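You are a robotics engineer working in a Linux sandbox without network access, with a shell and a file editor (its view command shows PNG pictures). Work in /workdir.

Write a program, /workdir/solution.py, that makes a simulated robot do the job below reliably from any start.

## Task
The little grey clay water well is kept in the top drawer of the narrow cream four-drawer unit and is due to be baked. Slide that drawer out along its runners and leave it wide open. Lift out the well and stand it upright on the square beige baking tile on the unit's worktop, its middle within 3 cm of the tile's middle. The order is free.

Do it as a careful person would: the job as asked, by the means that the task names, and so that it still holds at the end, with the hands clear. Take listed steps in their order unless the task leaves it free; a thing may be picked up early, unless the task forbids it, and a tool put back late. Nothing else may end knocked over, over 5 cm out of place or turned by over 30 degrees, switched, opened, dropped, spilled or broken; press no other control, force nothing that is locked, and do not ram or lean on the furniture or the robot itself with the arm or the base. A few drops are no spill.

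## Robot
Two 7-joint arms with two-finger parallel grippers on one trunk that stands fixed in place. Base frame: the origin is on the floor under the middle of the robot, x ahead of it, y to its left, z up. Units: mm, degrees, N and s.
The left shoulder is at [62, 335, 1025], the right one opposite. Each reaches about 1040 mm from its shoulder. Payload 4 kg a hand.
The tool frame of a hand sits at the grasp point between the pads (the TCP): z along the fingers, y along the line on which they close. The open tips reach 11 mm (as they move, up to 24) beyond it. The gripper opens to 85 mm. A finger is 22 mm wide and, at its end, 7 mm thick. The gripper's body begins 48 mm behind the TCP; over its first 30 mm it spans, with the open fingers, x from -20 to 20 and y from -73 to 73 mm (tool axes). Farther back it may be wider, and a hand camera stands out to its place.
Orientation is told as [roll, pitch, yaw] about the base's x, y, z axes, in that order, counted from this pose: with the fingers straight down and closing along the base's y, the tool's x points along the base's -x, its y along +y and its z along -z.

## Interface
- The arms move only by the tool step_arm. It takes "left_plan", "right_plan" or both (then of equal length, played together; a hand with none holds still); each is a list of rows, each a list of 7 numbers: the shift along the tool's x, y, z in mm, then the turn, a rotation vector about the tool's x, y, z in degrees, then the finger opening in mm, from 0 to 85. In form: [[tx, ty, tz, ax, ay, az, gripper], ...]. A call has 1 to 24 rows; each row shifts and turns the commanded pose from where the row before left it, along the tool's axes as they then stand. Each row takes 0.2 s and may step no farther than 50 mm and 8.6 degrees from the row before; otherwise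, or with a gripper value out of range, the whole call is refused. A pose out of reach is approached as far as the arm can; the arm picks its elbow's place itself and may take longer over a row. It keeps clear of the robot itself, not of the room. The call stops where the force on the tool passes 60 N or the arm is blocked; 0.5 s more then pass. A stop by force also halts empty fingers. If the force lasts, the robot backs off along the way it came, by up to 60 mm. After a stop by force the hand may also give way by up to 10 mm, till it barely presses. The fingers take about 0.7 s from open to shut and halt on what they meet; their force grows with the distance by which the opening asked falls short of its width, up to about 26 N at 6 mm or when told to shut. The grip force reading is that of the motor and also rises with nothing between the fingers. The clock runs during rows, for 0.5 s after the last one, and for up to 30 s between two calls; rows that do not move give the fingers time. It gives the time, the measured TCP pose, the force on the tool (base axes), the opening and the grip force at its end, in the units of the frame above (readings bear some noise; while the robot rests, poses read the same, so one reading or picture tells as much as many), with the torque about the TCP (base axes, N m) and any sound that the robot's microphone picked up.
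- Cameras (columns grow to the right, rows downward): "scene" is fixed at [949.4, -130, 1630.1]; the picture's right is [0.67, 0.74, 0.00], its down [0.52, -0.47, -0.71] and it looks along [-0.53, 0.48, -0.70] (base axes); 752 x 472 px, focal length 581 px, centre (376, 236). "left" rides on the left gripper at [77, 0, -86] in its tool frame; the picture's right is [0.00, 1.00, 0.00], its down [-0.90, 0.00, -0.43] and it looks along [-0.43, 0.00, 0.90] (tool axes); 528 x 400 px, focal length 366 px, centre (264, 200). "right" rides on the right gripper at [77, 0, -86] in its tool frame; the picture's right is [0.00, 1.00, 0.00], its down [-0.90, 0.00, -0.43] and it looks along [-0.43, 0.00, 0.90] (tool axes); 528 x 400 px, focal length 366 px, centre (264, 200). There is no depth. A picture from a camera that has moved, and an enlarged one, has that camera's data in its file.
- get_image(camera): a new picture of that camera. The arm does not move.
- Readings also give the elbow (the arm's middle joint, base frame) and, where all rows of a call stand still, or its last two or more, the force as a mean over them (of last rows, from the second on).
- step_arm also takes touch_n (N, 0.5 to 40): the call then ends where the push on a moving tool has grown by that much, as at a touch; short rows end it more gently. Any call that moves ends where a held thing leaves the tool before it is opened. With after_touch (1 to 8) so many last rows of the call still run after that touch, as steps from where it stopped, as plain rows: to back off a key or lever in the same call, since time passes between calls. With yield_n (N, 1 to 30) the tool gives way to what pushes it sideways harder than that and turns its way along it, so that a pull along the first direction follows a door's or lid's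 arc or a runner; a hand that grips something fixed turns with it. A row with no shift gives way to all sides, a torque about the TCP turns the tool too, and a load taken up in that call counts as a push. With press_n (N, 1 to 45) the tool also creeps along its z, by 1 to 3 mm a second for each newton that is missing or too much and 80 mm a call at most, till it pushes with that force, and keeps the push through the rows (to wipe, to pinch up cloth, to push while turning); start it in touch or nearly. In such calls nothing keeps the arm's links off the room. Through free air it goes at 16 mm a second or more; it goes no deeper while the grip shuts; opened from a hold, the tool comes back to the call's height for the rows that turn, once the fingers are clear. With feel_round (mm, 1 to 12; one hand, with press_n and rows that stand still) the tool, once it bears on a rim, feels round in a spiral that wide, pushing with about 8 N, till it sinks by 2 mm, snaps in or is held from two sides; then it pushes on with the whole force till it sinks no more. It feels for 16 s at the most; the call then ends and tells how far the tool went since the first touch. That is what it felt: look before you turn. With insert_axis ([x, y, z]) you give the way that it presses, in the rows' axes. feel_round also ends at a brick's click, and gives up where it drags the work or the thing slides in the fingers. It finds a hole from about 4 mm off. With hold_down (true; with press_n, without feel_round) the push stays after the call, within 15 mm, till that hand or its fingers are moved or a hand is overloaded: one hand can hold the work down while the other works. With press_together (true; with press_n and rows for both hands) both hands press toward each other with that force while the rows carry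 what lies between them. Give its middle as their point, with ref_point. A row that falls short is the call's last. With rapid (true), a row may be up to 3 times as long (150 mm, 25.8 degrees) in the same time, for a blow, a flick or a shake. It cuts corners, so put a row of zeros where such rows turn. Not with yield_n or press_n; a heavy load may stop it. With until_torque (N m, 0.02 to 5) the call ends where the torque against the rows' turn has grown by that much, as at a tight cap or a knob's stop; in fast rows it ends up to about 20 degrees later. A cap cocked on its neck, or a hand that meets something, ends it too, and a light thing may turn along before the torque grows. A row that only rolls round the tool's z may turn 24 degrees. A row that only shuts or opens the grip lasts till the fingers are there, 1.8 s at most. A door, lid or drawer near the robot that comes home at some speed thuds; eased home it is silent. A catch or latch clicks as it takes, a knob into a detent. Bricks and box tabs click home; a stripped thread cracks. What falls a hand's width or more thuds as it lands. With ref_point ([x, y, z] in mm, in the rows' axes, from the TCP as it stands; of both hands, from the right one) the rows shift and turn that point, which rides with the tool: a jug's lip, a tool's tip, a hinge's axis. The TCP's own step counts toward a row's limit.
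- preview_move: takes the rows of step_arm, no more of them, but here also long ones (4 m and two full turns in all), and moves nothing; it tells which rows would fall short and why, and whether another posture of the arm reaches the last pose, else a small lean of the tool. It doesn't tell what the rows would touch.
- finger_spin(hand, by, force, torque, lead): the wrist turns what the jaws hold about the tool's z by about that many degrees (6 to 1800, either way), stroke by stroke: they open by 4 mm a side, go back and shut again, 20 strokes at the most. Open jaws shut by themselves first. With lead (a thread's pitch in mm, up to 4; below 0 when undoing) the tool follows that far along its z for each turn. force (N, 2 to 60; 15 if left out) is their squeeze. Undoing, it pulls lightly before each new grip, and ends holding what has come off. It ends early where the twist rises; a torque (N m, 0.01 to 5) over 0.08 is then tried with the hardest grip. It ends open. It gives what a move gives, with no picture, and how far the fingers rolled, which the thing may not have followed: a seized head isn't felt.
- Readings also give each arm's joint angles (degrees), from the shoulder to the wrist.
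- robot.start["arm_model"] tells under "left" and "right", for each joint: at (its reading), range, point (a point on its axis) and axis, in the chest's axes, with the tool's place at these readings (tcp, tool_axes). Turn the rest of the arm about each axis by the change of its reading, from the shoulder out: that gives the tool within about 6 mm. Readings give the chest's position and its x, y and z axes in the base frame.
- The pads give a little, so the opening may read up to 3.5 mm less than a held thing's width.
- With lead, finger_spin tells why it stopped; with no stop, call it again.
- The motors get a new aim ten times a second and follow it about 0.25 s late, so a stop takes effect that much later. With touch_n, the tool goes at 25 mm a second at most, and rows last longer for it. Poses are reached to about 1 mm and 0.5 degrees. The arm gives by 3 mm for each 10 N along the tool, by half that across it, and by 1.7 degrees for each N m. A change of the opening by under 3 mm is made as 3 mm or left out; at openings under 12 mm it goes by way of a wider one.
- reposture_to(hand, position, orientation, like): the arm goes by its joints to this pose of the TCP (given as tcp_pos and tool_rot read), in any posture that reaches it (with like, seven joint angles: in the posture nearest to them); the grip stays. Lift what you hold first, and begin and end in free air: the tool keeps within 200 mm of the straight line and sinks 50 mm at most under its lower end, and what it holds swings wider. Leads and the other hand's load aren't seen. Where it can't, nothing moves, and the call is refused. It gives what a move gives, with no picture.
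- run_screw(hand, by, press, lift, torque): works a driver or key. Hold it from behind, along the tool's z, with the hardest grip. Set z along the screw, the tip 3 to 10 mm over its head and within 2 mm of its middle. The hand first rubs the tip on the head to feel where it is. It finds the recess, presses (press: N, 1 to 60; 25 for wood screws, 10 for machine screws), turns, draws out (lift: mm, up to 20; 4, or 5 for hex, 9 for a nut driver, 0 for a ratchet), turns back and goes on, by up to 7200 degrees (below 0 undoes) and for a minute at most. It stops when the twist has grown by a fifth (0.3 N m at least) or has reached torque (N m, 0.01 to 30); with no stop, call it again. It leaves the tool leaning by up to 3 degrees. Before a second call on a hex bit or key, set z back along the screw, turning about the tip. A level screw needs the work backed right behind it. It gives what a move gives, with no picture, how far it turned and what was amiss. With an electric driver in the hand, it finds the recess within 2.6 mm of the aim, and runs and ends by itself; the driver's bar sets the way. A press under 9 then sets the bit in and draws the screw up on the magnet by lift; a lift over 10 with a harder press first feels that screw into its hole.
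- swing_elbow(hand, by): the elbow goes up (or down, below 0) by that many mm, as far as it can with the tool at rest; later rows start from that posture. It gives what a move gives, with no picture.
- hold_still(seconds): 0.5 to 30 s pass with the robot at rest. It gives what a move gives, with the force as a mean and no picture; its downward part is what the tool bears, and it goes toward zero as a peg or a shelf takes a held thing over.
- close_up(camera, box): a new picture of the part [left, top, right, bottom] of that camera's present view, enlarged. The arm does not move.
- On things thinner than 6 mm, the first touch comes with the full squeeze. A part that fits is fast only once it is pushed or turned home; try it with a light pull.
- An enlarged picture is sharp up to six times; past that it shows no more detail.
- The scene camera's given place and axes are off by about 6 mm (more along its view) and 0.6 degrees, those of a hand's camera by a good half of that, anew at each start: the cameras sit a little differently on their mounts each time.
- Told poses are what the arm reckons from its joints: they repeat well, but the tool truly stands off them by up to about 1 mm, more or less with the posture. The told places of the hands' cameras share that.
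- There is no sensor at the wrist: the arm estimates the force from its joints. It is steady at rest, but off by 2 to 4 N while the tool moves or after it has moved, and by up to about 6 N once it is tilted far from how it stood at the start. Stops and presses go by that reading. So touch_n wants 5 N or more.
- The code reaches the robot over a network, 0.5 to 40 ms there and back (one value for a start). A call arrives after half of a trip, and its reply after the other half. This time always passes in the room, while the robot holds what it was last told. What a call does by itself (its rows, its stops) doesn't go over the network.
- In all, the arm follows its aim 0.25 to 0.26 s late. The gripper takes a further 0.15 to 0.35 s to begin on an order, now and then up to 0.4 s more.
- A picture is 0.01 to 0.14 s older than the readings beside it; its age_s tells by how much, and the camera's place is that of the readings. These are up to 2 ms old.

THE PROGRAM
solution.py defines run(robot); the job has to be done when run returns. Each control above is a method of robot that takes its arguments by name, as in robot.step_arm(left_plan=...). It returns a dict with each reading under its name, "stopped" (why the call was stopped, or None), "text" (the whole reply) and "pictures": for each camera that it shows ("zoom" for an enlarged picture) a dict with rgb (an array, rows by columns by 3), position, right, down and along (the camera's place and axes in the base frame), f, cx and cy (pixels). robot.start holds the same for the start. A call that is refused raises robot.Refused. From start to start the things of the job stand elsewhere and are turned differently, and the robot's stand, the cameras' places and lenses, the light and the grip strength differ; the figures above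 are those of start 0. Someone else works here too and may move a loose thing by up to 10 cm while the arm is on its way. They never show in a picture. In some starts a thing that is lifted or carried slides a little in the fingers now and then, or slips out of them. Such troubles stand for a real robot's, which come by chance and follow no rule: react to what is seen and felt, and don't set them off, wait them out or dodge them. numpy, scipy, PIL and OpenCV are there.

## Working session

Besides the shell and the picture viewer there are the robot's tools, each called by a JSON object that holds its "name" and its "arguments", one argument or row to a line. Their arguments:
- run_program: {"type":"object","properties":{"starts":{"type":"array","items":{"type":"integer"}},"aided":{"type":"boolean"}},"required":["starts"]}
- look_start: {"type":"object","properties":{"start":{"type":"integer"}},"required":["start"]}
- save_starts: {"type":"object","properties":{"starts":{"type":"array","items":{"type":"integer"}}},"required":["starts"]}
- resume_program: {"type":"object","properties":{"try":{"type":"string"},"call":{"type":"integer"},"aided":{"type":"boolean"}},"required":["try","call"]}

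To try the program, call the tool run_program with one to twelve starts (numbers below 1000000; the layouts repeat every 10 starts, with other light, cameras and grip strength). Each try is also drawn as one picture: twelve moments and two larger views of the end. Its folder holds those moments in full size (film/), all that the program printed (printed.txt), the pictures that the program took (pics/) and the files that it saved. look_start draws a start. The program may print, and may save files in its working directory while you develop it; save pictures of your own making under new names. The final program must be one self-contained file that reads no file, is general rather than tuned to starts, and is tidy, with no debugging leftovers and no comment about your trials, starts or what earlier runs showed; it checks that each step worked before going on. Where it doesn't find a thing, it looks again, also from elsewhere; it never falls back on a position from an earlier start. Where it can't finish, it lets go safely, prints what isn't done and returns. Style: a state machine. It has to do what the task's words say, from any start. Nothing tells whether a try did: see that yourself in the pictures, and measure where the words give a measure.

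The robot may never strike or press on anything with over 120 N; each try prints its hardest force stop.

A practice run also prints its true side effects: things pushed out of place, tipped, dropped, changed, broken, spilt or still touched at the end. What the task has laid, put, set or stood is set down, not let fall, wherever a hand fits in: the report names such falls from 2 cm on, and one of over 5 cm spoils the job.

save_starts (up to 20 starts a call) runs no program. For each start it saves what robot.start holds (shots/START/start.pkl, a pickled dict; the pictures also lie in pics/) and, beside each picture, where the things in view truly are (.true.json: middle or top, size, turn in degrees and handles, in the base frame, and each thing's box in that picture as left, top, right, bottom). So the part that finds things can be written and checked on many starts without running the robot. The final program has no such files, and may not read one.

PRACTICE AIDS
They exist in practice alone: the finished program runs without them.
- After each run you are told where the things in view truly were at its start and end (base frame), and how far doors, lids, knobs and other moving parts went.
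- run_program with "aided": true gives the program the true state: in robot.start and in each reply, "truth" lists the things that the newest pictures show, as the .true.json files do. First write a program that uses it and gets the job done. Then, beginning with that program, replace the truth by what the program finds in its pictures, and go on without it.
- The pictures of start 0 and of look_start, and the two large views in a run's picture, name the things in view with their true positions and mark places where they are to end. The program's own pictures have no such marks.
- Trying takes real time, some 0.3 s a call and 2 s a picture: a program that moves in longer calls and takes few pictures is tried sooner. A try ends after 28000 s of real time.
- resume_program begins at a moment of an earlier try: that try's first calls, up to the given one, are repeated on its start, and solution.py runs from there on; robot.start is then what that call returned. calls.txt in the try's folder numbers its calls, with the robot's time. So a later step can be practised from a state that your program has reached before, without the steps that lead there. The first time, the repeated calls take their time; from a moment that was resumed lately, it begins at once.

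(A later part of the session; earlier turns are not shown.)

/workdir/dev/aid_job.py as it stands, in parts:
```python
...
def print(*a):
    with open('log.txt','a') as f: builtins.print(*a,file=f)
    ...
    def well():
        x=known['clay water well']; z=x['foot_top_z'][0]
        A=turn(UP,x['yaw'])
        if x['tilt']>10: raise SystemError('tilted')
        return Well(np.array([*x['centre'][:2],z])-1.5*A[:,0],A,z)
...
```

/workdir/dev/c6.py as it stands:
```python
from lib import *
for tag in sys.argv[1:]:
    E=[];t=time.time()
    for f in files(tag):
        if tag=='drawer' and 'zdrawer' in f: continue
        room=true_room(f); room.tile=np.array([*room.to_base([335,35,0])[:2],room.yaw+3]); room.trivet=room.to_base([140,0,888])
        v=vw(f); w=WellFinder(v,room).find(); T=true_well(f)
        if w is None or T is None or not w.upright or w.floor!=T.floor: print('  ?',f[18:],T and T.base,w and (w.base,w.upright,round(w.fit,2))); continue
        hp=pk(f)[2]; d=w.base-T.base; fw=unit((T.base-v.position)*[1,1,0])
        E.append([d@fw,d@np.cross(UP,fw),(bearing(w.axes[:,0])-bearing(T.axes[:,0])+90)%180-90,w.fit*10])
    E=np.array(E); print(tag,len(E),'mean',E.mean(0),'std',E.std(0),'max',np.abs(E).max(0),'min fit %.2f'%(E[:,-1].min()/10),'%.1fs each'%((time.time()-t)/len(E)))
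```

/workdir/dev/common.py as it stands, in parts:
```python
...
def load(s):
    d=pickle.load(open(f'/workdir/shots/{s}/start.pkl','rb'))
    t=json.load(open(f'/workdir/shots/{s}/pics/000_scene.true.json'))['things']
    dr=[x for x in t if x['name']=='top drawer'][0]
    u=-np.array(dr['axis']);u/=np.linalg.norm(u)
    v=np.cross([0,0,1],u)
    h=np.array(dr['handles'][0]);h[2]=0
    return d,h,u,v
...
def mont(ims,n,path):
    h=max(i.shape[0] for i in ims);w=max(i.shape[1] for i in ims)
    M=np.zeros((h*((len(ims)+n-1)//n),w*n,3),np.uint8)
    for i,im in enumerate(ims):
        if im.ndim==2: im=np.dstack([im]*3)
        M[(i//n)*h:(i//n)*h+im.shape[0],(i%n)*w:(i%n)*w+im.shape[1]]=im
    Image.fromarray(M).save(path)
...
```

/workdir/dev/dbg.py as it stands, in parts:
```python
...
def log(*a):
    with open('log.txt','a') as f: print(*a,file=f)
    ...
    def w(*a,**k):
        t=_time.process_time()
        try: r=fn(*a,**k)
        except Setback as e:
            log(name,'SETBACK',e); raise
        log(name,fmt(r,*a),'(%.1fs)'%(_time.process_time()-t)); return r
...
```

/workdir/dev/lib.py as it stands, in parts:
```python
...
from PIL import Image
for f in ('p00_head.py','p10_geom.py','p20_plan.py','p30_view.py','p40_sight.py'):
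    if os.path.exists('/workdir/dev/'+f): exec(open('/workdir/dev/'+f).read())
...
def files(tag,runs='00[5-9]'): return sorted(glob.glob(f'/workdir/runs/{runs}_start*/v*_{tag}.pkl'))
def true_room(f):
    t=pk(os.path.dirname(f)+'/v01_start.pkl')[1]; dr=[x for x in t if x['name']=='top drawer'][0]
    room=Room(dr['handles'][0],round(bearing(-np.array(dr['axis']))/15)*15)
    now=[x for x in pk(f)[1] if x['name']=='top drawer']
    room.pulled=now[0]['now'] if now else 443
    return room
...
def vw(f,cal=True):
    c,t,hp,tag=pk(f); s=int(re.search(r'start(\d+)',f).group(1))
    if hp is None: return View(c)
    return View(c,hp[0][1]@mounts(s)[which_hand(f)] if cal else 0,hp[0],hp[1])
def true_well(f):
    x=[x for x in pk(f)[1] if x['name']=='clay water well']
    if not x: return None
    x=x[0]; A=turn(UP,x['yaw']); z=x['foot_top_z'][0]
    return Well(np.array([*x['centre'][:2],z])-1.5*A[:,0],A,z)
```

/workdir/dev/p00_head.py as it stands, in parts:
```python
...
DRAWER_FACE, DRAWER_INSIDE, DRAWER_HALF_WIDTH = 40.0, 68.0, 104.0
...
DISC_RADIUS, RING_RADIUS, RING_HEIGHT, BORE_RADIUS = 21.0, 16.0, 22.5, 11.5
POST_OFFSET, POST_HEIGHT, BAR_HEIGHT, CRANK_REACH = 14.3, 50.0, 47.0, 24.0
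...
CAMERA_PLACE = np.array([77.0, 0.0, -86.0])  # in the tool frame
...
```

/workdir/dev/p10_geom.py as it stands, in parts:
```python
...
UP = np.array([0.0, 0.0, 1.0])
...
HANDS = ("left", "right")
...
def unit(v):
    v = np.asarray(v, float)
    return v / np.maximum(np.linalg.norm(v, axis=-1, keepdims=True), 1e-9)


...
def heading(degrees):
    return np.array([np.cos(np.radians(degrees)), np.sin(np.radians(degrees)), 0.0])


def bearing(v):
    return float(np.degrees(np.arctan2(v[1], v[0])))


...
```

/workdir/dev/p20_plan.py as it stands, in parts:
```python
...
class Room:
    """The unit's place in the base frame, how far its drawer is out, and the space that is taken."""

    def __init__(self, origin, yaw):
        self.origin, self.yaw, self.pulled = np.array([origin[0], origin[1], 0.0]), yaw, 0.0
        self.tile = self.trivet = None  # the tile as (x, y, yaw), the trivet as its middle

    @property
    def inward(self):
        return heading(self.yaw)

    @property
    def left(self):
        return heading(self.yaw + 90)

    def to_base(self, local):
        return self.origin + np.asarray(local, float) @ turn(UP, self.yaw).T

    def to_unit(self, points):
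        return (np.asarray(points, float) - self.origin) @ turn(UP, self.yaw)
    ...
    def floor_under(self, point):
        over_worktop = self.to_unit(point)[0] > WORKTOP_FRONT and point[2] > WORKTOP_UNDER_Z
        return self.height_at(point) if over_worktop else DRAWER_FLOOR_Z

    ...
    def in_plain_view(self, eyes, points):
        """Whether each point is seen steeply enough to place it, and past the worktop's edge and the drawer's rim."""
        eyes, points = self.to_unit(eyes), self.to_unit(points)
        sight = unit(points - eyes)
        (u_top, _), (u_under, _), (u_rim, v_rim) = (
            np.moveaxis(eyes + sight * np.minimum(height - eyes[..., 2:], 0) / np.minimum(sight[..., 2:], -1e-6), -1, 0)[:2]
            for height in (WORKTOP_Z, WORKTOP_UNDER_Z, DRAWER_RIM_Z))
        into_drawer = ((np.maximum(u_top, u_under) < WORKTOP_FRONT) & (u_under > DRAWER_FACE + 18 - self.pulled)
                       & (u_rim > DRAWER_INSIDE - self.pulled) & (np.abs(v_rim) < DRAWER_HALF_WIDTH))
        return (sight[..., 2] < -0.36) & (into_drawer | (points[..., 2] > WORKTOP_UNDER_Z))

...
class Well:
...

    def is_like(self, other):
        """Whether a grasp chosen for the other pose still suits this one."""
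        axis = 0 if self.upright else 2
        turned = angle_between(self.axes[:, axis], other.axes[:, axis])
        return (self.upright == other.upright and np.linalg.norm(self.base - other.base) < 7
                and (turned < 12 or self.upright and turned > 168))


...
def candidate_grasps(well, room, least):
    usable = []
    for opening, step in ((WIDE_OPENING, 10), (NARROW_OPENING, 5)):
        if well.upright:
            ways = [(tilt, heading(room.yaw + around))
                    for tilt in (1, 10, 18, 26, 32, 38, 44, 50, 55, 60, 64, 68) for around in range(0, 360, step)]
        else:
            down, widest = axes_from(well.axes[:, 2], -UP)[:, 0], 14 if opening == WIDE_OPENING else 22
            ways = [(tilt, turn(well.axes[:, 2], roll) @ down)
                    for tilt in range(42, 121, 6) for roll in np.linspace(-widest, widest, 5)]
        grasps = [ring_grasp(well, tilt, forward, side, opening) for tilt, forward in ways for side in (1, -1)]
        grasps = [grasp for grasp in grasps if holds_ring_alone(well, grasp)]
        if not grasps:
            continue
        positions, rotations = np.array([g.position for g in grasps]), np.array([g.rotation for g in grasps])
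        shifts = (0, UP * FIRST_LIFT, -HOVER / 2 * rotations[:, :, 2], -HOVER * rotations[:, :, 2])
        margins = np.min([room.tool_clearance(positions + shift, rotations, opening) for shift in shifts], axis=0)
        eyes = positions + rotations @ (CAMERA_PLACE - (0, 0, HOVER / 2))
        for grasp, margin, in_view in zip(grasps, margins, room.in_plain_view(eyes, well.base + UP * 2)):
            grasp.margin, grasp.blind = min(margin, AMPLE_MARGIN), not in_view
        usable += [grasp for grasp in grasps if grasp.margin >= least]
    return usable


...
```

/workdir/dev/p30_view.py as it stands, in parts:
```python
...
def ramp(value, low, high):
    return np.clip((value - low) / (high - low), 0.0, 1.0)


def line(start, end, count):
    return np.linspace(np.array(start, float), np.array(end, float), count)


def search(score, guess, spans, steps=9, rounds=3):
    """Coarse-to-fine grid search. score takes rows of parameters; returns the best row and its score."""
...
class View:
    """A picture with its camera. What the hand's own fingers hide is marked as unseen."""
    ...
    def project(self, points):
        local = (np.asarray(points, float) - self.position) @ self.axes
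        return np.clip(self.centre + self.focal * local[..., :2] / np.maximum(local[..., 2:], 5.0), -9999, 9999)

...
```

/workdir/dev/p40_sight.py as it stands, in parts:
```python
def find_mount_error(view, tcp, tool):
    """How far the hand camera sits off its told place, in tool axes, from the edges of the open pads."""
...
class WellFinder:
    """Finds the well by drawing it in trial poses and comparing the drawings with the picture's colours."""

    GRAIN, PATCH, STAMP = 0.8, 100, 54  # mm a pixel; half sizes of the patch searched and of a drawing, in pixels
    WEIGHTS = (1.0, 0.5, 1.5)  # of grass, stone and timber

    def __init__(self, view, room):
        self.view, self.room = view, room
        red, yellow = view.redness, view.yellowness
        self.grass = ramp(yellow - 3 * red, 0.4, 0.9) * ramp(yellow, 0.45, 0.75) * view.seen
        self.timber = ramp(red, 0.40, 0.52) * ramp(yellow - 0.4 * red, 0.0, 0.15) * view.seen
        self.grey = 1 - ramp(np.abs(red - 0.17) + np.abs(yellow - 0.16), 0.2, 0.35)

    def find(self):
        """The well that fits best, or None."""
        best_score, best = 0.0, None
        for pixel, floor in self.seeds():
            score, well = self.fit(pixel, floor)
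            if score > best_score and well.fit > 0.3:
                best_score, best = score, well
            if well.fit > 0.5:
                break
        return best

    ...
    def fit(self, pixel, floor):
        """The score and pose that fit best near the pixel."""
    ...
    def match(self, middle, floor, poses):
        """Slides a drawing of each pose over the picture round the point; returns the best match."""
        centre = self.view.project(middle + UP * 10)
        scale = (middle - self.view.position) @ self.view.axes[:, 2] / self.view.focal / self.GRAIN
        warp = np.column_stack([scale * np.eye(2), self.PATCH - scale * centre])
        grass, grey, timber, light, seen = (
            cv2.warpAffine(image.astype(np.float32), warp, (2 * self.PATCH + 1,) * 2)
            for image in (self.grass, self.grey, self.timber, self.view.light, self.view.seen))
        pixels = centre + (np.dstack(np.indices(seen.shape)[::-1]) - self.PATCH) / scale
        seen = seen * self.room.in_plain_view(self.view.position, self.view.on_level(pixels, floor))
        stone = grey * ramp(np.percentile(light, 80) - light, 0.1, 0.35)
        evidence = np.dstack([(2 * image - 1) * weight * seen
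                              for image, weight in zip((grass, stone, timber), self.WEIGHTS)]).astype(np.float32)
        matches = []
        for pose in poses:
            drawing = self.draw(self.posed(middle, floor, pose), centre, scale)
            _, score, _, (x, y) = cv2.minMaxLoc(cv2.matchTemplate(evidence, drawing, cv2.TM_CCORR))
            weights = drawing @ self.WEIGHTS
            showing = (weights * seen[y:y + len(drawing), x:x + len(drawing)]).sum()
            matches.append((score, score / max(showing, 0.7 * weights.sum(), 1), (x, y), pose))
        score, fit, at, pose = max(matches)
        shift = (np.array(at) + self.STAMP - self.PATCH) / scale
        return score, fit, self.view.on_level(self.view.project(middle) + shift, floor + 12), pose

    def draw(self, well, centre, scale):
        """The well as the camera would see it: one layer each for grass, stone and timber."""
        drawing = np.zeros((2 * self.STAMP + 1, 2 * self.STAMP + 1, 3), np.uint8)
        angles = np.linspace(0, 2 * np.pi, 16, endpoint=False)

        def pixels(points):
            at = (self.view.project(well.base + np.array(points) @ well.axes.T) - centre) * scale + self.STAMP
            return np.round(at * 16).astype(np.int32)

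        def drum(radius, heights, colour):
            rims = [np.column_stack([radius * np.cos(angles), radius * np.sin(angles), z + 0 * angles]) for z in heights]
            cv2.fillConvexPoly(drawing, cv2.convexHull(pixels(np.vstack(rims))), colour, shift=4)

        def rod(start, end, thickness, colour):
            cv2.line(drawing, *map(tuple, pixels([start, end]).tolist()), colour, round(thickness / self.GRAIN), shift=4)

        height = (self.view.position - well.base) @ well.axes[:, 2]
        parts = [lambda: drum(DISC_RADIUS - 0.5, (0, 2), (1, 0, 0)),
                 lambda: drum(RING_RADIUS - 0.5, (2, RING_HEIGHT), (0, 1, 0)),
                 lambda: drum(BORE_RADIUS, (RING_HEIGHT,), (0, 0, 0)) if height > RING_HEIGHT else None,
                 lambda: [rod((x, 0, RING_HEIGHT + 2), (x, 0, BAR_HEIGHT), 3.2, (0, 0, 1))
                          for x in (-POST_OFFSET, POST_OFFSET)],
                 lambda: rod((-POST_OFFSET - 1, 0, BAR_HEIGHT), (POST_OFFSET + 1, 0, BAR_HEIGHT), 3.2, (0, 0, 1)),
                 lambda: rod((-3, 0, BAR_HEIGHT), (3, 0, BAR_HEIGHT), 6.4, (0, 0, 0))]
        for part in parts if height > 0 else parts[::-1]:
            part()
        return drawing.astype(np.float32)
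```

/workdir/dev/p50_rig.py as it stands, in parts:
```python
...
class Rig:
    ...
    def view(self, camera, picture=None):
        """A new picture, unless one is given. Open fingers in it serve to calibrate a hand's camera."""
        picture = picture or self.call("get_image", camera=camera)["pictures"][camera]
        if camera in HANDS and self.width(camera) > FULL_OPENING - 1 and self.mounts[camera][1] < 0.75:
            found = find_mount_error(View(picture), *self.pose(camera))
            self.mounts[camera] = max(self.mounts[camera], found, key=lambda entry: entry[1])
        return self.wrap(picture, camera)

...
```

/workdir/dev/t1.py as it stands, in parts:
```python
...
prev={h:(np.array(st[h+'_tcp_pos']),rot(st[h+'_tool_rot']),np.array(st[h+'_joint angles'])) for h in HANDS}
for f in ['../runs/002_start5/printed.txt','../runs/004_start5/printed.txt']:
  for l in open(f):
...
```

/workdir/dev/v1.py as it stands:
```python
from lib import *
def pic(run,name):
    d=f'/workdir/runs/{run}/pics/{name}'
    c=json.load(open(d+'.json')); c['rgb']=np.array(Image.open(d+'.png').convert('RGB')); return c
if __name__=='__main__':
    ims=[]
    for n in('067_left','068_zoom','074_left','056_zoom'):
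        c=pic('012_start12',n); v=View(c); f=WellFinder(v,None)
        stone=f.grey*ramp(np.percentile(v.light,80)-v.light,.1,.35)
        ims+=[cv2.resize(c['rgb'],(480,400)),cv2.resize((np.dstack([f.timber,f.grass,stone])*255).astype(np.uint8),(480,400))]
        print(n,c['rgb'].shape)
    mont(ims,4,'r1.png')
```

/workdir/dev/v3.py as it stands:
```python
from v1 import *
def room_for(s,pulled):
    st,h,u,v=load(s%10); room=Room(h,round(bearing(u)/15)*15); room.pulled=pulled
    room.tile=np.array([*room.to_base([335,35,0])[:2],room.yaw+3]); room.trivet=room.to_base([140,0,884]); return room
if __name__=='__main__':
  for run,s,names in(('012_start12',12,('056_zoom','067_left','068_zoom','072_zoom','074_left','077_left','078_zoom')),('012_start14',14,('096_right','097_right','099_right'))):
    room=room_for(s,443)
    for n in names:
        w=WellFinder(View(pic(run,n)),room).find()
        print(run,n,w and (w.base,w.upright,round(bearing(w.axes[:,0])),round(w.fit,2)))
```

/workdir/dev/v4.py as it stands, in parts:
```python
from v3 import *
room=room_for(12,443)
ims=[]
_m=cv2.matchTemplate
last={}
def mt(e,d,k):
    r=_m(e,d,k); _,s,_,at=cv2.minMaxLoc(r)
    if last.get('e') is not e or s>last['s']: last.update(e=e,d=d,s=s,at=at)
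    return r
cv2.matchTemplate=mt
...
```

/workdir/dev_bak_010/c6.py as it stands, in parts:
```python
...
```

View /workdir/dev/r1.png

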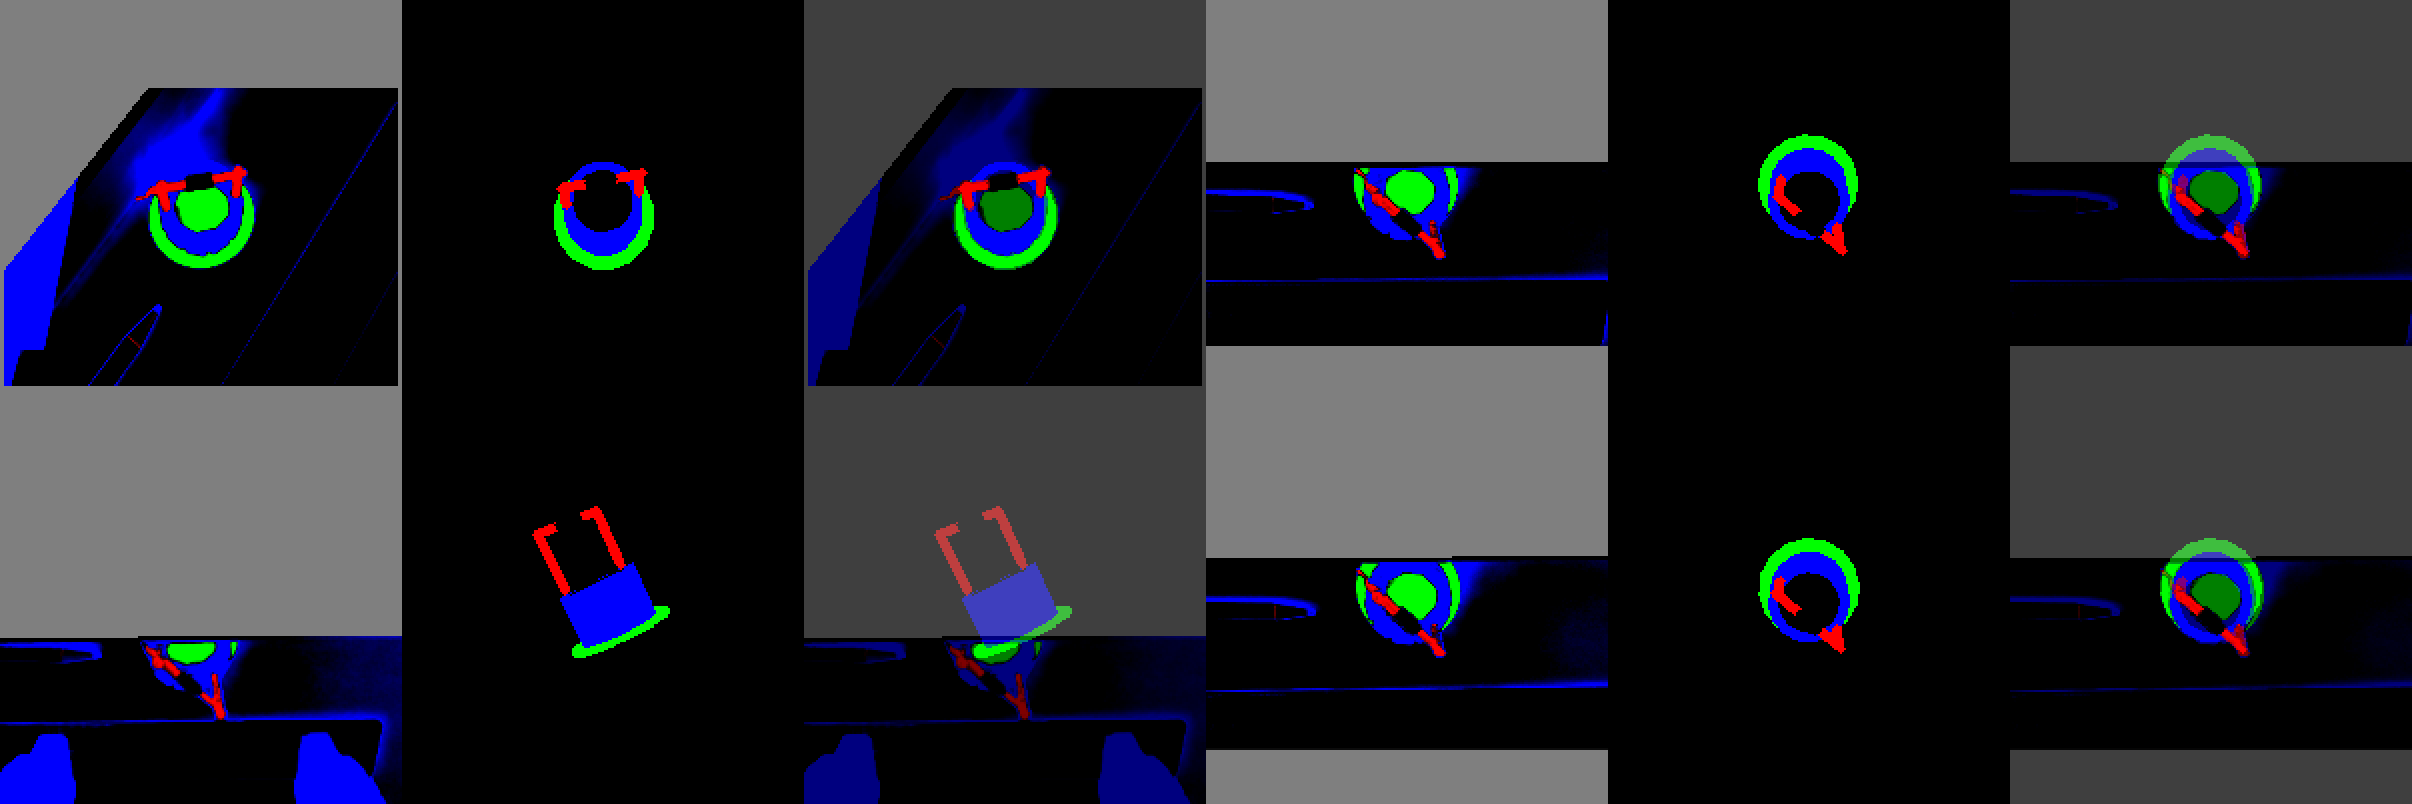

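```bash
cd /workdir/dev; cat > sub.py <<'E'
def sub(f,a,b):
    s=open(f).read(); assert s.count(a)==1,(f,a,s.count(a)); open(f,'w').write(s.replace(a,b))
E
python - <<'E'
from sub import sub
sub('p40_sight.py','''        def drum(radius, heights, colour):
            rims = [np.column_stack([radius * np.cos(angles), radius * np.sin(angles), z + 0 * angles]) for z in heights]
            cv2.fillConvexPoly(drawing, cv2.convexHull(pixels(np.vstack(rims))), colour, shift=4)

        def rod(start, end, thickness, colour):
            cv2.line(drawing, *map(tuple, pixels([start, end]).tolist()), colour, round(thickness / self.GRAIN), shift=4)

        height = (self.view.position - well.base) @ well.axes[:, 2]
        parts = [lambda: drum(DISC_RADIUS - 0.5, (0, 2), (1, 0, 0)),
                 lambda: drum(RING_RADIUS - 0.5, (2, RING_HEIGHT), (0, 1, 0)),
                 lambda: drum(BORE_RADIUS, (RING_HEIGHT,), (0, 0, 0)) if height > RING_HEIGHT else None,
                 lambda: [rod((x, 0, RING_HEIGHT + 2), (x, 0, BAR_HEIGHT), 3.2, (0, 0, 1))
                          for x in (-POST_OFFSET, POST_OFFSET)],
                 lambda: rod((-POST_OFFSET - 1, 0, BAR_HEIGHT), (POST_OFFSET + 1, 0, BAR_HEIGHT), 3.2, (0, 0, 1)),
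                 lambda: rod((-3, 0, BAR_HEIGHT), (3, 0, BAR_HEIGHT), 6.4, (0, 0, 0))]
        for part in parts if height > 0 else parts[::-1]:
            part()
        return drawing.astype(np.float32)''','''        def drum(radius, *heights):
            return cv2.convexHull(pixels([(radius * x, radius * y, z) for x, y in circle for z in heights]))

        def rod(start, end, thickness):
            return cv2.convexHull(np.vstack([at + np.round(8 * thickness / self.GRAIN * circle).astype(np.int32)
                                             for at in pixels([start, end])]))

        grass, stone, timber, other = (1, 0, 0), (0, 1, 0), (0, 0, 1), (0, 0, 0)
        height = (self.view.position - well.base) @ well.axes[:, 2]
        parts = [(drum(DISC_RADIUS - 0.5, 0, 2), grass), (drum(RING_RADIUS - 0.5, 2, RING_HEIGHT), stone)]
        if height > RING_HEIGHT:
            mouth = drum(BORE_RADIUS, RING_HEIGHT)
            area, bottom = cv2.intersectConvexConvex(mouth, drum(BORE_RADIUS - 1, 2))
            parts += [(mouth, other)] + ([(bottom.astype(np.int32), grass)] if area > 0 else [])
        parts += [(rod((x, 0, RING_HEIGHT + 2), (x, 0, BAR_HEIGHT), 3.0), timber) for x in (-POST_OFFSET, POST_OFFSET)]
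        parts += [(rod((-POST_OFFSET - 1, 0, BAR_HEIGHT), (POST_OFFSET + 1, 0, BAR_HEIGHT), 3.0), timber),
                  (rod((-3, 0, BAR_HEIGHT), (3, 0, BAR_HEIGHT), 6.0), other)]
        for outline, colour in parts if height > 0 else parts[::-1]:
            cv2.fillConvexPoly(drawing, outline, colour, shift=4)
        return drawing.astype(np.float32)''')
sub('p40_sight.py','''        angles = np.linspace(0, 2 * np.pi, 16, endpoint=False)

        def pixels''','''        circle = np.array([heading(angle)[:2] for angle in range(0, 360, 24)])

        def pixels''')
sub('p40_sight.py','''            if score > best_score and well.fit > 0.3:
''','''            if score > best_score and well.fit > 0.3 and self.room.in_plain_view(self.view.position, well.middle):
''')
sub('p20_plan.py','''    def is_like(self, other):''','''    @property
    def middle(self):
        return self.base + RING_HEIGHT / 2 * self.axes[:, 2]

    def is_like(self, other):''')
sub('p20_plan.py','room.in_plain_view(eyes, well.base + UP * 2)','room.in_plain_view(eyes, well.middle - UP * 10)')
sub('p20_plan.py','''(u_rim > DRAWER_INSIDE - self.pulled) & (np.abs(v_rim) < DRAWER_HALF_WIDTH))''','''(u_rim > DRAWER_INSIDE + 2 - self.pulled) & (np.abs(v_rim) < DRAWER_HALF_WIDTH - 2))''')
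E
python v3.py; python v4.py; python c6.py zdrawer zend held high hover 2>&1 | tail -40;  ls ../runs/00[5-7]_start*/v*.pkl | sed 's/.*v[0-9]*_//; s/.pkl//' | sort | uniq -c | tr '\n' ' '
```

```text
012_start12 056_zoom (array([596.5,  59.3, 728. ]), np.True_, 135, np.float64(0.82))
012_start12 067_left (array([594.4,  60. , 728. ]), np.True_, 137, np.float64(0.39))
012_start12 068_zoom (array([594.4,  60.2, 728. ]), np.True_, 137, np.float64(0.51))
012_start12 072_zoom (array([594.4,  60.2, 728. ]), np.True_, 137, np.float64(0.51))
012_start12 074_left None
012_start12 077_left (array([594.7,  60.3, 728. ]), np.True_, 139, np.float64(0.34))
012_start12 078_zoom (array([594.8,  60.8, 728. ]), np.True_, 139, np.float64(0.53))
012_start14 096_right None
012_start14 097_right None
012_start14 099_right None
056_zoom 1358.7623291015625 0.8173006490836466 [596.5  59.3 728. ]
068_zoom 559.487060546875 0.508601482247966 [594.4  60.2 728. ]
074_left 262.6180419921875 0.2426705248495542 [594.2  59.4 728. ]
078_zoom 657.4053955078125 0.5346932863015962 [594.8  60.8 728. ]
/workdir/dev/c6.py:11: RuntimeWarning: Mean of empty slice.
  E=np.array(E); print(tag,len(E),'mean',E.mean(0),'std',E.std(0),'max',np.abs(E).max(0),'min fit %.2f'%(E[:,-1].min()/10),'%.1fs each'%((time.time()-t)/len(E)))
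numpy/_core/_methods.py:144: RuntimeWarning: invalid value encountered in scalar divide
  ret = ret.dtype.type(ret / rcount)
numpy/_core/_methods.py:222: RuntimeWarning: Degrees of freedom <= 0 for slice
  ret = _var(a, axis=axis, dtype=dtype, out=out, ddof=ddof,
numpy/_core/_methods.py:180: RuntimeWarning: invalid value encountered in divide
  arrmean = um.true_divide(arrmean, div, out=arrmean,
numpy/_core/_methods.py:214: RuntimeWarning: invalid value encountered in scalar divide
  ret = ret.dtype.type(ret / rcount)
zdrawer 4 mean [-1.3 -0.9  0.   7.8] std [0.9 1.4 0.7 0.4] max [2.6 2.1 1.  8.2] min fit 0.72 0.8s each
Traceback (most recent call last):
  File "/workdir/dev/c6.py", line 11, in <module>
    E=np.array(E); print(tag,len(E),'mean',E.mean(0),'std',E.std(0),'max',np.abs(E).max(0),'min fit %.2f'%(E[:,-1].min()/10),'%.1fs each'%((time.time()-t)/len(E)))
                                                                          ~~~~~~~~~~~~~^^^
ValueError: zero-size array to reduction operation maximum which has no identity
     15 after       9 down      14 drawer      10 end      14 handle      14 handle2      15 held       6 high      16 hover      14 left_handle      15 lifted      15 near      15 over      15 over_s      14 scene      14 start       4 zdrawer 
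```

```bash
cd /workdir/dev; (python c6.py after drawer held 2>&1 | tail -20) & (python c6.py high hover near end 2>&1 | tail -20); wait; head -30 ../runs/011_start3/calls.txt | cut -c1-150; grep -h TRUE ../runs/011_start3/log.txt | uniq | head
```

```text
high 6 mean [-0.2  0.1  0.5  5.3] std [1.  0.8 1.3 0.8] max [1.8 1.4 3.  6.2] min fit 0.39 1.1s each
hover 16 mean [-0.1  0.2  0.   5.9] std [1.  1.4 1.2 1.1] max [2.3 2.6 2.  7.3] min fit 0.35 0.8s each
near 15 mean [-0.3 -0.   0.6  6.4] std [0.9 1.2 1.  1. ] max [2.1 2.8 2.  7.7] min fit 0.45 0.4s each
  ? start7/v15_end.pkl [1045.9  169.   876. ] None
  ? start15/v23_end.pkl [992.5 219.  876. ] None
  ? start3/v23_end.pkl [829.1 644.8 876. ] None
  ? start4/v24_end.pkl [794.8 470.2 876. ] None
  ? start11/v24_end.pkl [830.9 507.  876. ] None
  ? start16/v24_end.pkl [946.5 170.2 876. ] None
  ? start18/v16_end.pkl [995.5 -80.2 876. ] None
end 3 mean [ 0.7 -0.1 -0.7  3.4] std [5.7 4.9 2.9 0.2] max [7.2 6.3 4.  3.6] min fit 0.32 2.0s each
after 15 mean [-1.  -0.2 -0.1  5.7] std [1.  1.  1.1 1.4] max [2.6 2.6 2.  7.4] min fit 0.32 1.0s each
  ? start0/v05_drawer.pkl [321.  142.9 728. ] None
  ? start15/v05_drawer.pkl [381.9 151.5 728. ] None
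  ? start2/v05_drawer.pkl [604.9  57.8 728. ] None
  ? start8/v05_drawer.pkl None None
  ? start18/v06_drawer.pkl [671.7 -42.8 728. ] None
drawer 9 mean [-0.   0.2 -0.1  4.9] std [1.3 1.4 2.5 1. ] max [3.1 1.9 5.  6.6] min fit 0.36 1.5s each
  ? start4/v09_held.pkl [598.7 114.3 729. ] (array([595.8, 113.2, 728. ]), np.True_, np.float64(0.74))
  ? start11/v19_held.pkl [571.6 369.6 870. ] None
held 13 mean [-0.1  0.2  0.1  6.6] std [1.2 0.9 1.4 1.1] max [3.7 1.9 3.  8. ] min fit 0.41 0.6s each
1 6.4 s reposture_to
2 8.8 s reposture_to
3 11.9 s reposture_to
4 14.9 s reposture_to
5 17.9 s reposture_to
6 17.9 s get_image
7 20.3 s step_arm
8 22.5 s step_arm
9 23.8 s step_arm
10 26.1 s step_arm
11 28.4 s step_arm
12 30.9 s step_arm
13 33.2 s step_arm
14 35.5 s step_arm
15 36.2 s step_arm
16 37.3 s step_arm
17 38.8 s step_arm
18 42.5 s reposture_to
19 45.4 s reposture_to
20 48.2 s reposture_to
21 49.9 s step_arm
22 49.9 s get_image
23 50.1 s close_up
24 56.2 s step_arm
25 59.1 s reposture_to
26 61.8 s reposture_to
27 61.8 s get_image
28 61.8 s close_up
29 64.0 s step_arm
30 64.0 s get_image
      TRUE {'centre': [413.0, 117.0, 753.0], 'size': [46.0, 42.0, 50.0], 'yaw': -2.0, 'tilt': 0, 'foot_top_z': [728.0, 778.0]}
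      TRUE {'centre': [427.0, 113.0, 753.0], 'size': [46.0, 42.0, 50.0], 'yaw': -1.0, 'tilt': 0, 'foot_top_z': [728.0, 778.0]}
      TRUE {'centre': [841.0, 649.0, 934.0], 'size': [46.0, 42.0, 50.0], 'yaw': 117.0, 'tilt': 1, 'foot_top_z': [908.0, 959.0]}
      TRUE {'centre': [837.0, 650.0, 901.0], 'size': [46.0, 42.0, 50.0], 'yaw': 118.0, 'tilt': 0, 'foot_top_z': [876.0, 926.0]}
```

```bash
cd /workdir/dev; cat > v5.py <<'E'
from lib import *
_m=cv2.matchTemplate
last={}
def mt(e,d,k):
    r=_m(e,d,k); _,s,_,at=cv2.minMaxLoc(r)
    if last.get('e') is not e or s>last['s']: last.update(e=e,d=d,s=s,at=at)
    return r
cv2.matchTemplate=mt
R=[]
for tag in sys.argv[1:]:
  for f in files(tag):
    room=true_room(f); room.tile=np.array([*room.to_base([335,35,0])[:2],room.yaw+3]); room.trivet=room.to_base([140,0,888])
    v=vw(f); T=true_well(f); F=WellFinder(v,room); s,w=F.fit(v.project(T.base+UP*6),room.floor_under(T.base+UP))
    e=last['e']; im=((e/np.array(F.WEIGHTS)+1)*127).astype(np.uint8)[...,[2,0,1]]
    d=np.zeros_like(im); x,y=last['at']; d[y:y+109,x:x+109]=(last['d']*255).astype(np.uint8)[...,[2,0,1]]
    c=v.project(T.base+UP*22); sc=(T.base+UP*12-v.position)@v.axes[:,2]/v.focal/.8
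    rgb=cv2.warpAffine(v.rgb,np.column_stack([sc*2*np.eye(2),100-2*sc*c]),(200,200))
    R.append((w.fit,f[14:],np.vstack([rgb]+[cv2.resize(i[50:150,50:150],None,fx=2,fy=2,interpolation=0) for i in (im,d)])))
R.sort(key=lambda r:r[0]); R=R[:9]
for r in R: print('%.2f'%r[0],r[1])
mont([r[2] for r in R],9,'r1.png')
E
python v5.py held hover after
```

```text
0.21 007_start11/v19_held.pkl
0.30 006_start9/v14_after.pkl
0.34 006_start3/v15_hover.pkl
0.36 006_start3/v22_after.pkl
0.37 006_start15/v22_after.pkl
0.38 006_start15/v15_hover.pkl
0.38 007_start11/v23_after.pkl
0.41 006_start3/v17_held.pkl
0.42 006_start9/v07_hover.pkl
```

View /workdir/dev/r1.png

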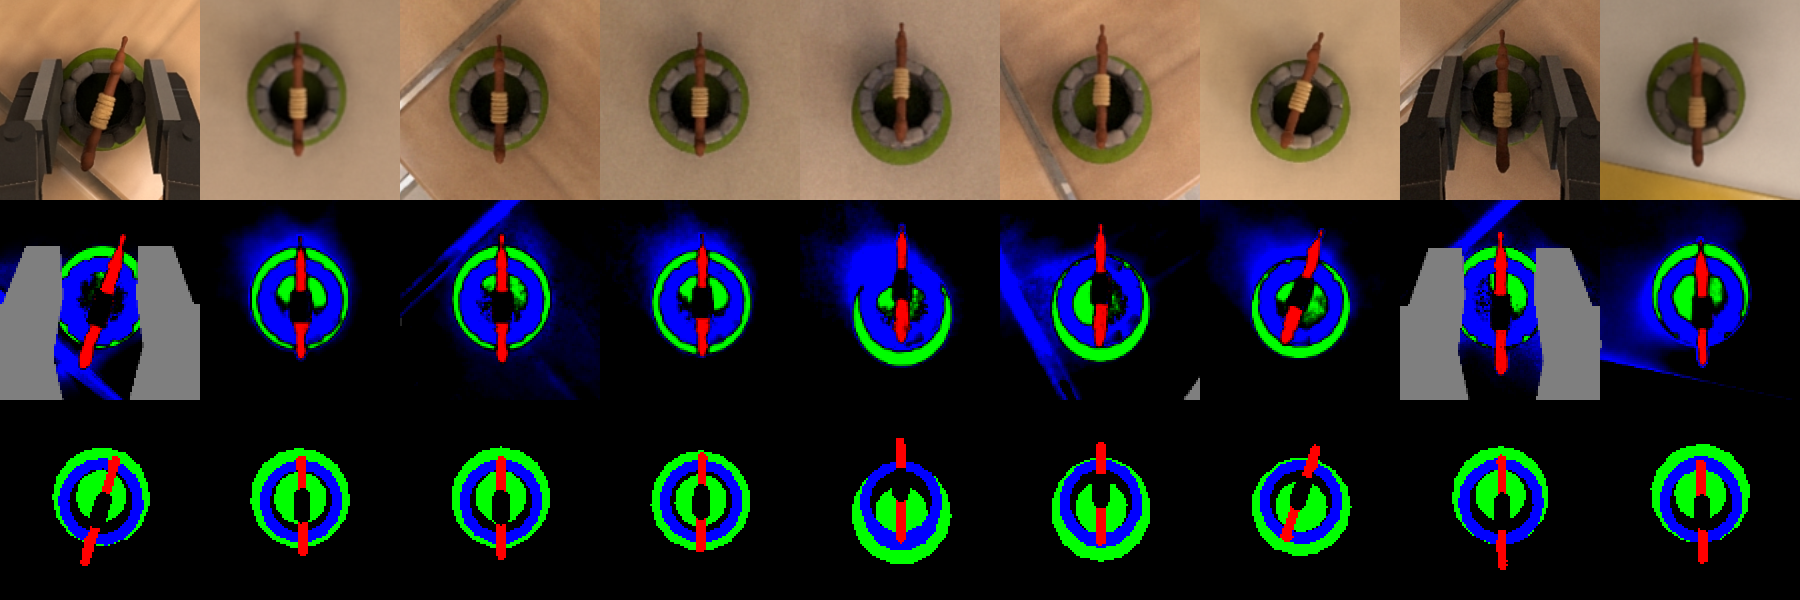

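```bash
cd /workdir/dev; python - <<'E'
from sub import sub
sub('p40_sight.py','''    WEIGHTS = (1.0, 0.5, 1.5)  # of grass, stone and timber''','''    WEIGHTS = (1.0, 0.5, 1.5, 0.5)  # of grass, stone, timber and the bore's bottom, which is green or in shadow''')
sub('p40_sight.py','''        stone = grey * ramp(np.percentile(light, 80) - light, 0.1, 0.35)
        evidence = np.dstack([(2 * image - 1) * weight * seen
                              for image, weight in zip((grass, stone, timber), self.WEIGHTS)]).astype(np.float32)
''','''        shade = np.percentile(light, 80) - light
        layers = np.dstack([grass, grey * ramp(shade, 0.1, 0.35), timber, np.maximum(grass, ramp(shade, 1.2, 1.6))])
        evidence = ((2 * layers - 1) * self.WEIGHTS * seen[..., None]).astype(np.float32)
''')
sub('p40_sight.py','''        """The well as the camera would see it: one layer each for grass, stone and timber."""
        drawing = np.zeros((2 * self.STAMP + 1, 2 * self.STAMP + 1, 3), np.uint8)''','''        """The well as the camera would see it, in one layer for each kind of surface."""
        drawing = np.zeros((2 * self.STAMP + 1, 2 * self.STAMP + 1, 4), np.uint8)''')
sub('p40_sight.py','''        grass, stone, timber, other = (1, 0, 0), (0, 1, 0), (0, 0, 1), (0, 0, 0)
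''','''        grass, stone, timber, bore, other = np.eye(5, 4).tolist()
''')
sub('p40_sight.py','''(bottom.astype(np.int32), grass)''','''(bottom.astype(np.int32), bore)''')
sub('p40_sight.py','''        parts = [(drum(DISC_RADIUS - 0.5, 0, 2), grass), (drum(RING_RADIUS - 0.5, 2, RING_HEIGHT), stone)]
''','''        parts = [(drum(DISC_RADIUS - 0.5, 0, 2), grass), (drum(RING_RADIUS + 0.5, 2, RING_HEIGHT), other),
                 (drum(RING_RADIUS - 0.5, 2, RING_HEIGHT), stone)]
''')
E
python v3.py;  (python c6.py after drawer held zdrawer 2>&1 | tail -20) & (python c6.py high hover near end 2>&1 | tail -20); wait
```

```text
012_start12 056_zoom (array([596.5,  59.3, 728. ]), np.True_, 135, np.float64(0.88))
012_start12 067_left (array([594.4,  60. , 728. ]), np.True_, 139, np.float64(0.44))
012_start12 068_zoom (array([594.4,  60.2, 728. ]), np.True_, 139, np.float64(0.53))
012_start12 072_zoom (array([594.4,  60.2, 728. ]), np.True_, 139, np.float64(0.53))
012_start12 074_left None
012_start12 077_left (array([594.7,  60.3, 728. ]), np.True_, 137, np.float64(0.42))
012_start12 078_zoom (array([594.8,  60. , 728. ]), np.True_, 137, np.float64(0.6))
012_start14 096_right None
012_start14 097_right None
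012_start14 099_right None
high 6 mean [0.  0.1 1.2 6.4] std [1.  0.7 1.8 0.9] max [1.8 1.2 4.  7.5] min fit 0.53 0.7s each
hover 16 mean [0.1 0.2 0.  7.5] std [1.1 1.4 1.2 0.7] max [2.3 2.7 2.  8.3] min fit 0.63 0.6s each
near 15 mean [-0.  -0.   0.7  7.9] std [1.1 1.2 1.1 0.6] max [2.8 2.8 3.  8.8] min fit 0.65 0.4s each
  ? start7/v15_end.pkl [1045.9  169.   876. ] None
  ? start15/v23_end.pkl [992.5 219.  876. ] None
  ? start3/v23_end.pkl [829.1 644.8 876. ] None
  ? start4/v24_end.pkl [794.8 470.2 876. ] None
  ? start11/v24_end.pkl [830.9 507.  876. ] None
  ? start16/v24_end.pkl [946.5 170.2 876. ] None
  ? start18/v16_end.pkl [995.5 -80.2 876. ] None
end 3 mean [1.6 0.2 0.  4. ] std [5.6 4.9 2.9 0.2] max [6.9 6.  4.  4.3] min fit 0.37 2.6s each
after 15 mean [-0.9 -0.2  0.3  7.4] std [1.  1.1 1.2 0.8] max [2.6 2.6 2.  8.5] min fit 0.61 0.8s each
  ? start0/v05_drawer.pkl [321.  142.9 728. ] None
  ? start2/v05_drawer.pkl [604.9  57.8 728. ] None
  ? start8/v05_drawer.pkl None None
drawer 11 mean [ 0.1 -0.2  0.9  5.1] std [1.3 1.3 3.1 1. ] max [ 2.8  1.9 10.   6.7] min fit 0.34 1.3s each
  ? start4/v09_held.pkl [598.7 114.3 729. ] (array([596.5, 112.8, 728. ]), np.True_, np.float64(0.8))
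held 14 mean [0.2 0.4 0.6 7.9] std [1.1 1.  1.8 0.7] max [3.7 2.  4.  8.9] min fit 0.59 0.5s each
zdrawer 4 mean [-0.9 -1.   0.   8.3] std [0.6 1.4 0.7 0.3] max [1.9 2.1 1.  8.6] min fit 0.79 0.4s each
```

```bash
cd /workdir/dev; cat > v6.py <<'E'
from v3 import *
from multiprocessing import Pool
CAM=np.array([[0,-.9,-.43],[1,0,0],[0,-.43,.9]]); CAM=Rotation.from_matrix(CAM).as_matrix()
def one(d):
    run=d.split('/')[-1]; s=int(run.split('start')[1]); L=open(d+'/log.txt').read().splitlines()
    names=sorted(os.path.basename(p)[:-4] for p in glob.glob(d+'/pics/*.png') if not os.path.basename(p).startswith('000'))
    m=re.search(r'out by (\d+)',open(d+'/printed.txt').read()); room=room_for(s,int(m[1]) if m else 443)
    W={'l':85,'r':85}; items=[]; k=0; M={h:np.zeros(3) for h in HANDS}
    for h in HANDS:
        c=pic(run,'000_'+h); V=View(c); tool=V.axes@CAM.T; M[h]=find_mount_error(V,V.position-tool@CAMERA_PLACE,tool)[0]
    for l in L:
        m=re.match(r'\s+(step|repo) (\w) .* w (\S+) q',l)
        if m: W[m[2]]=float(m[3])
        m=re.match(r"\s+(get_image|close_up) \{'camera': '(\w+)'",l)
        if m: items.append(dict(name=names[k],cam=m[2],w=W.get(m[2][0]),fits=[],true=None)); k+=1
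        if 'TRUE' in l and items: items[-1]['true']=eval(l[l.index('{'):])
        m=re.match(r'fit score (\S+) fit (\S+) base \[(.*?)\] unit .* upright (\w+) yaw (\S+)',l)
        if m: items[-1]['fits'].append((float(m[1]),float(m[2]),np.array(m[3].split(),float),m[4]=='True',float(m[5])))
    out=[]; seen=0
    for it in items:
        if it['cam']!='scene':
            if 'zoom' not in it['name']:
                V=View(pic(run,it['name'])); tool=V.axes@CAM.T; hp=(V.position-tool@CAMERA_PLACE,tool)
            v=View(pic(run,it['name']),hp[1]@M[it['cam']],hp,it['w'])
        else: v=View(pic(run,it['name']))
        if not it['fits']: continue
        seen+=1
        if seen>22: break
        old=max([f for f in it['fits'] if f[1]>.3],key=lambda f:f[0],default=None)
        w=WellFinder(v,room).find()
        out.append((run,it['name'],it['cam'],old,w and (w.fit,w.base,w.upright,bearing(w.axes[:,0 if w.upright else 2]),w.middle),it['true']))
    return out
if __name__=='__main__':
    ds=sorted(sum([glob.glob(f'/workdir/runs/{a}_start*') for a in sys.argv[1:]],[]))
    with Pool(2) as P: R=sum(P.map(one,ds,1),[])
    pickle.dump(R,open('v6.pkl','wb')); F=[]
    for run,name,cam,old,w,t in R:
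        same=old is None and w is None or old and w and old[3]==w[2] and np.linalg.norm(old[2]-w[1])<(5 if cam!='scene' else 40) and (cam=='scene' or abs((old[4]-w[3]+90)%180-90)<9)
        if same and w: F.append((old[1],w[0],w[2]))
        if not same: print(run,name,'old',old and ('%.2f'%old[1],*old[2:]),'new',w and ('%.2f'%w[0],w[1],bool(w[2]),round(w[3])),'T',t and (t['centre'],t['tilt'],t['yaw']))
    F=np.array(F); np.set_printoptions(precision=2)
    for u in (1,0): G=F[F[:,2]==u]; len(G) and print(len(R),len(G),'pct',np.percentile(G[:,:2],[0,5,50],axis=0).T)
E
time python v6.py 010 011 012 2>&1 | sed 's/array//g' | cut -c1-210
```

```text
011_start4 086_right old ('0.58', ([541. , 337.1, 870. ]), True, 102.0) new None T ([539.0, 337.0, 895.0], 0, 106.0)
012_start10 054_zoom old None new ('0.38', ([306.6, 138.6, 728. ]), True, 62) T ([309.0, 142.0, 753.0], 0, 62.0)
012_start10 055_zoom old None new ('0.36', ([307.4, 138.4, 728. ]), True, 62) T ([309.0, 142.0, 753.0], 0, 62.0)
012_start10 056_zoom old None new ('0.38', ([307.2, 138.1, 728. ]), True, 62) T ([309.0, 142.0, 753.0], 0, 62.0)
012_start10 057_zoom old None new ('0.36', ([306.9, 138. , 728. ]), True, 62) T ([309.0, 142.0, 753.0], 0, 62.0)
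012_start12 068_zoom old None new ('0.48', ([595.7,  62.9, 728. ]), True, 135) T ([595.0, 65.0, 753.0], 0, 136.0)
012_start12 069_zoom old None new ('0.48', ([595.6,  63. , 728. ]), True, 135) T ([595.0, 65.0, 753.0], 0, 136.0)
012_start12 070_zoom old None new ('0.47', ([595.5,  62.9, 728. ]), True, 135) T ([595.0, 65.0, 753.0], 0, 136.0)
012_start12 072_zoom old None new ('0.49', ([595.7,  62.9, 728. ]), True, 135) T ([595.0, 65.0, 753.0], 0, 136.0)
012_start12 078_zoom old None new ('0.57', ([596.2,  63.2, 728. ]), True, 137) T ([595.0, 65.0, 753.0], 0, 136.0)
012_start12 079_zoom old None new ('0.56', ([596.2,  63.2, 728. ]), True, 137) T ([595.0, 65.0, 753.0], 0, 136.0)
012_start12 080_zoom old None new ('0.57', ([596.2,  62.4, 728. ]), True, 137) T ([595.0, 65.0, 753.0], 0, 136.0)
012_start12 081_zoom old None new ('0.57', ([596.2,  62.4, 728. ]), True, 137) T ([595.0, 65.0, 753.0], 0, 136.0)
012_start12 093_zoom old None new ('0.45', ([595.6,  63.4, 728. ]), True, 137) T ([595.0, 65.0, 753.0], 0, 136.0)
012_start12 094_zoom old None new ('0.47', ([595.7,  62.8, 728. ]), True, 137) T ([595.0, 65.0, 753.0], 0, 136.0)
012_start12 095_zoom old None new ('0.46', ([595.9,  62.7, 728. ]), True, 137) T ([595.0, 65.0, 753.0], 0, 136.0)
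012_start12 097_zoom old None new ('0.47', ([595.6,  62.9, 728. ]), True, 137) T ([595.0, 65.0, 753.0], 0, 136.0)
012_start12 102_zoom old None new ('0.56', ([595.9,  63.2, 728. ]), True, 137) T ([595.0, 65.0, 753.0], 0, 136.0)
012_start12 104_zoom old None new ('0.54', ([596.1,  63.2, 728. ]), True, 139) T ([595.0, 65.0, 753.0], 0, 136.0)
012_start14 072_zoom old ('0.33', ([458.3,  32.1, 748.5]), False, 116.0) new None T ([450.0, 57.0, 749.0], 95, 31.0)
012_start14 086_right old ('0.38', ([461.4,  33.9, 748.5]), False, 118.0) new None T ([450.0, 57.0, 749.0], 95, 31.0)
012_start14 096_right old ('0.52', ([1300.4, 2568.2,  890.5]), False, -24.0) new None T ([484.0, 389.0, 895.0], 0, -74.0)
012_start14 097_right old ('0.41', ([655.5, 886.1, 890.5]), False, -24.0) new None T ([484.0, 389.0, 895.0], 0, -74.0)
012_start14 099_right old ('0.41', ([ 813.7, 1277.3,  890.5]), False, -24.0) new None T ([484.0, 389.0, 895.0], 0, -74.0)
012_start14 100_right old ('0.40', ([649.3, 870.7, 890.5]), False, -24.0) new None T ([484.0, 389.0, 895.0], 0, -74.0)
012_start14 101_right old ('0.53', ([1366.7, 2733.6,  890.5]), False, -24.0) new None T ([484.0, 389.0, 895.0], 0, -74.0)
012_start14 102_right old ('0.43', ([652.6, 878.2, 890.5]), False, -24.0) new None T ([484.0, 389.0, 895.0], 0, -74.0)
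012_start14 104_right old ('0.38', ([643.7, 857.2, 890.5]), False, -24.0) new None T ([484.0, 389.0, 895.0], 0, -74.0)
012_start14 105_right old ('0.40', ([ 786.1, 1208.7,  890.5]), False, -24.0) new None T ([484.0, 389.0, 895.0], 0, -74.0)
012_start14 106_right old ('0.49', ([3959. , 8982.2,  890.5]), False, -22.0) new None T ([484.0, 389.0, 895.0], 0, -74.0)
270 201 pct [[0.43 0.55 0.69]
 [0.6  0.65 0.79]]
270 36 pct [[0.31 0.31 0.56]
 [0.31 0.32 0.6 ]]
real	1m36.501s
user	2m56.682s
sys	0m4.254s
```

```bash
cd /workdir/dev; cat > v7.py <<'E'
from v3 import *
R=pickle.load(open('v6.pkl','rb'))
sel=[r for r in R if (r[4] and not r[4][2] and r[4][0]<.5) or (r[0],r[1]) in(('011_start4','086_right'),('012_start14','072_zoom'),('012_start14','086_right'),('012_start10','054_zoom'))]
seen=set(); ims=[]
for run,name,cam,old,w,t in sel:
    if (run,name[:2]) in seen: continue
    seen.add((run,name[:2])); c=pic(run,name); v=View(c); P=np.array(t['centre'])
    sc=(P-v.position)@v.axes[:,2]/v.focal/.8*2; warp=np.column_stack([sc*np.eye(2),100-sc*v.project(P)])
    f=WellFinder(v,None); stone=f.grey*ramp(np.percentile(v.light,80)-v.light,.1,.35)
    ims.append(np.vstack([cv2.warpAffine(i,warp,(200,200)) for i in (v.rgb,(np.dstack([f.timber,f.grass,stone])*255).astype(np.uint8))]))
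    print(run,name,old and old[1],w and round(w[0],2),t['tilt'],t['foot_top_z'],'slope %.0f'%np.degrees(np.arcsin(unit(v.position-P)[2])))
mont(ims[:18],9,'r1.png')
E
python v7.py
```

```text
011_start4 086_right 0.58 None 0 [870.0, 920.0] slope 16
012_start10 054_zoom None 0.38 0 [728.0, 778.0] slope 65
012_start14 072_zoom 0.33 None 95 [715.0, 782.0] slope 82
012_start14 081_zoom 0.46 0.32 95 [715.0, 782.0] slope 86
012_start15 089_zoom 0.36 0.39 104 [708.0, 777.0] slope 59
012_start18 058_zoom 0.31 0.33 96 [723.0, 770.0] slope 72
012_start18 060_zoom 0.31 0.33 96 [723.0, 770.0] slope 72
012_start18 070_zoom 0.33 0.34 96 [723.0, 770.0] slope 72
```

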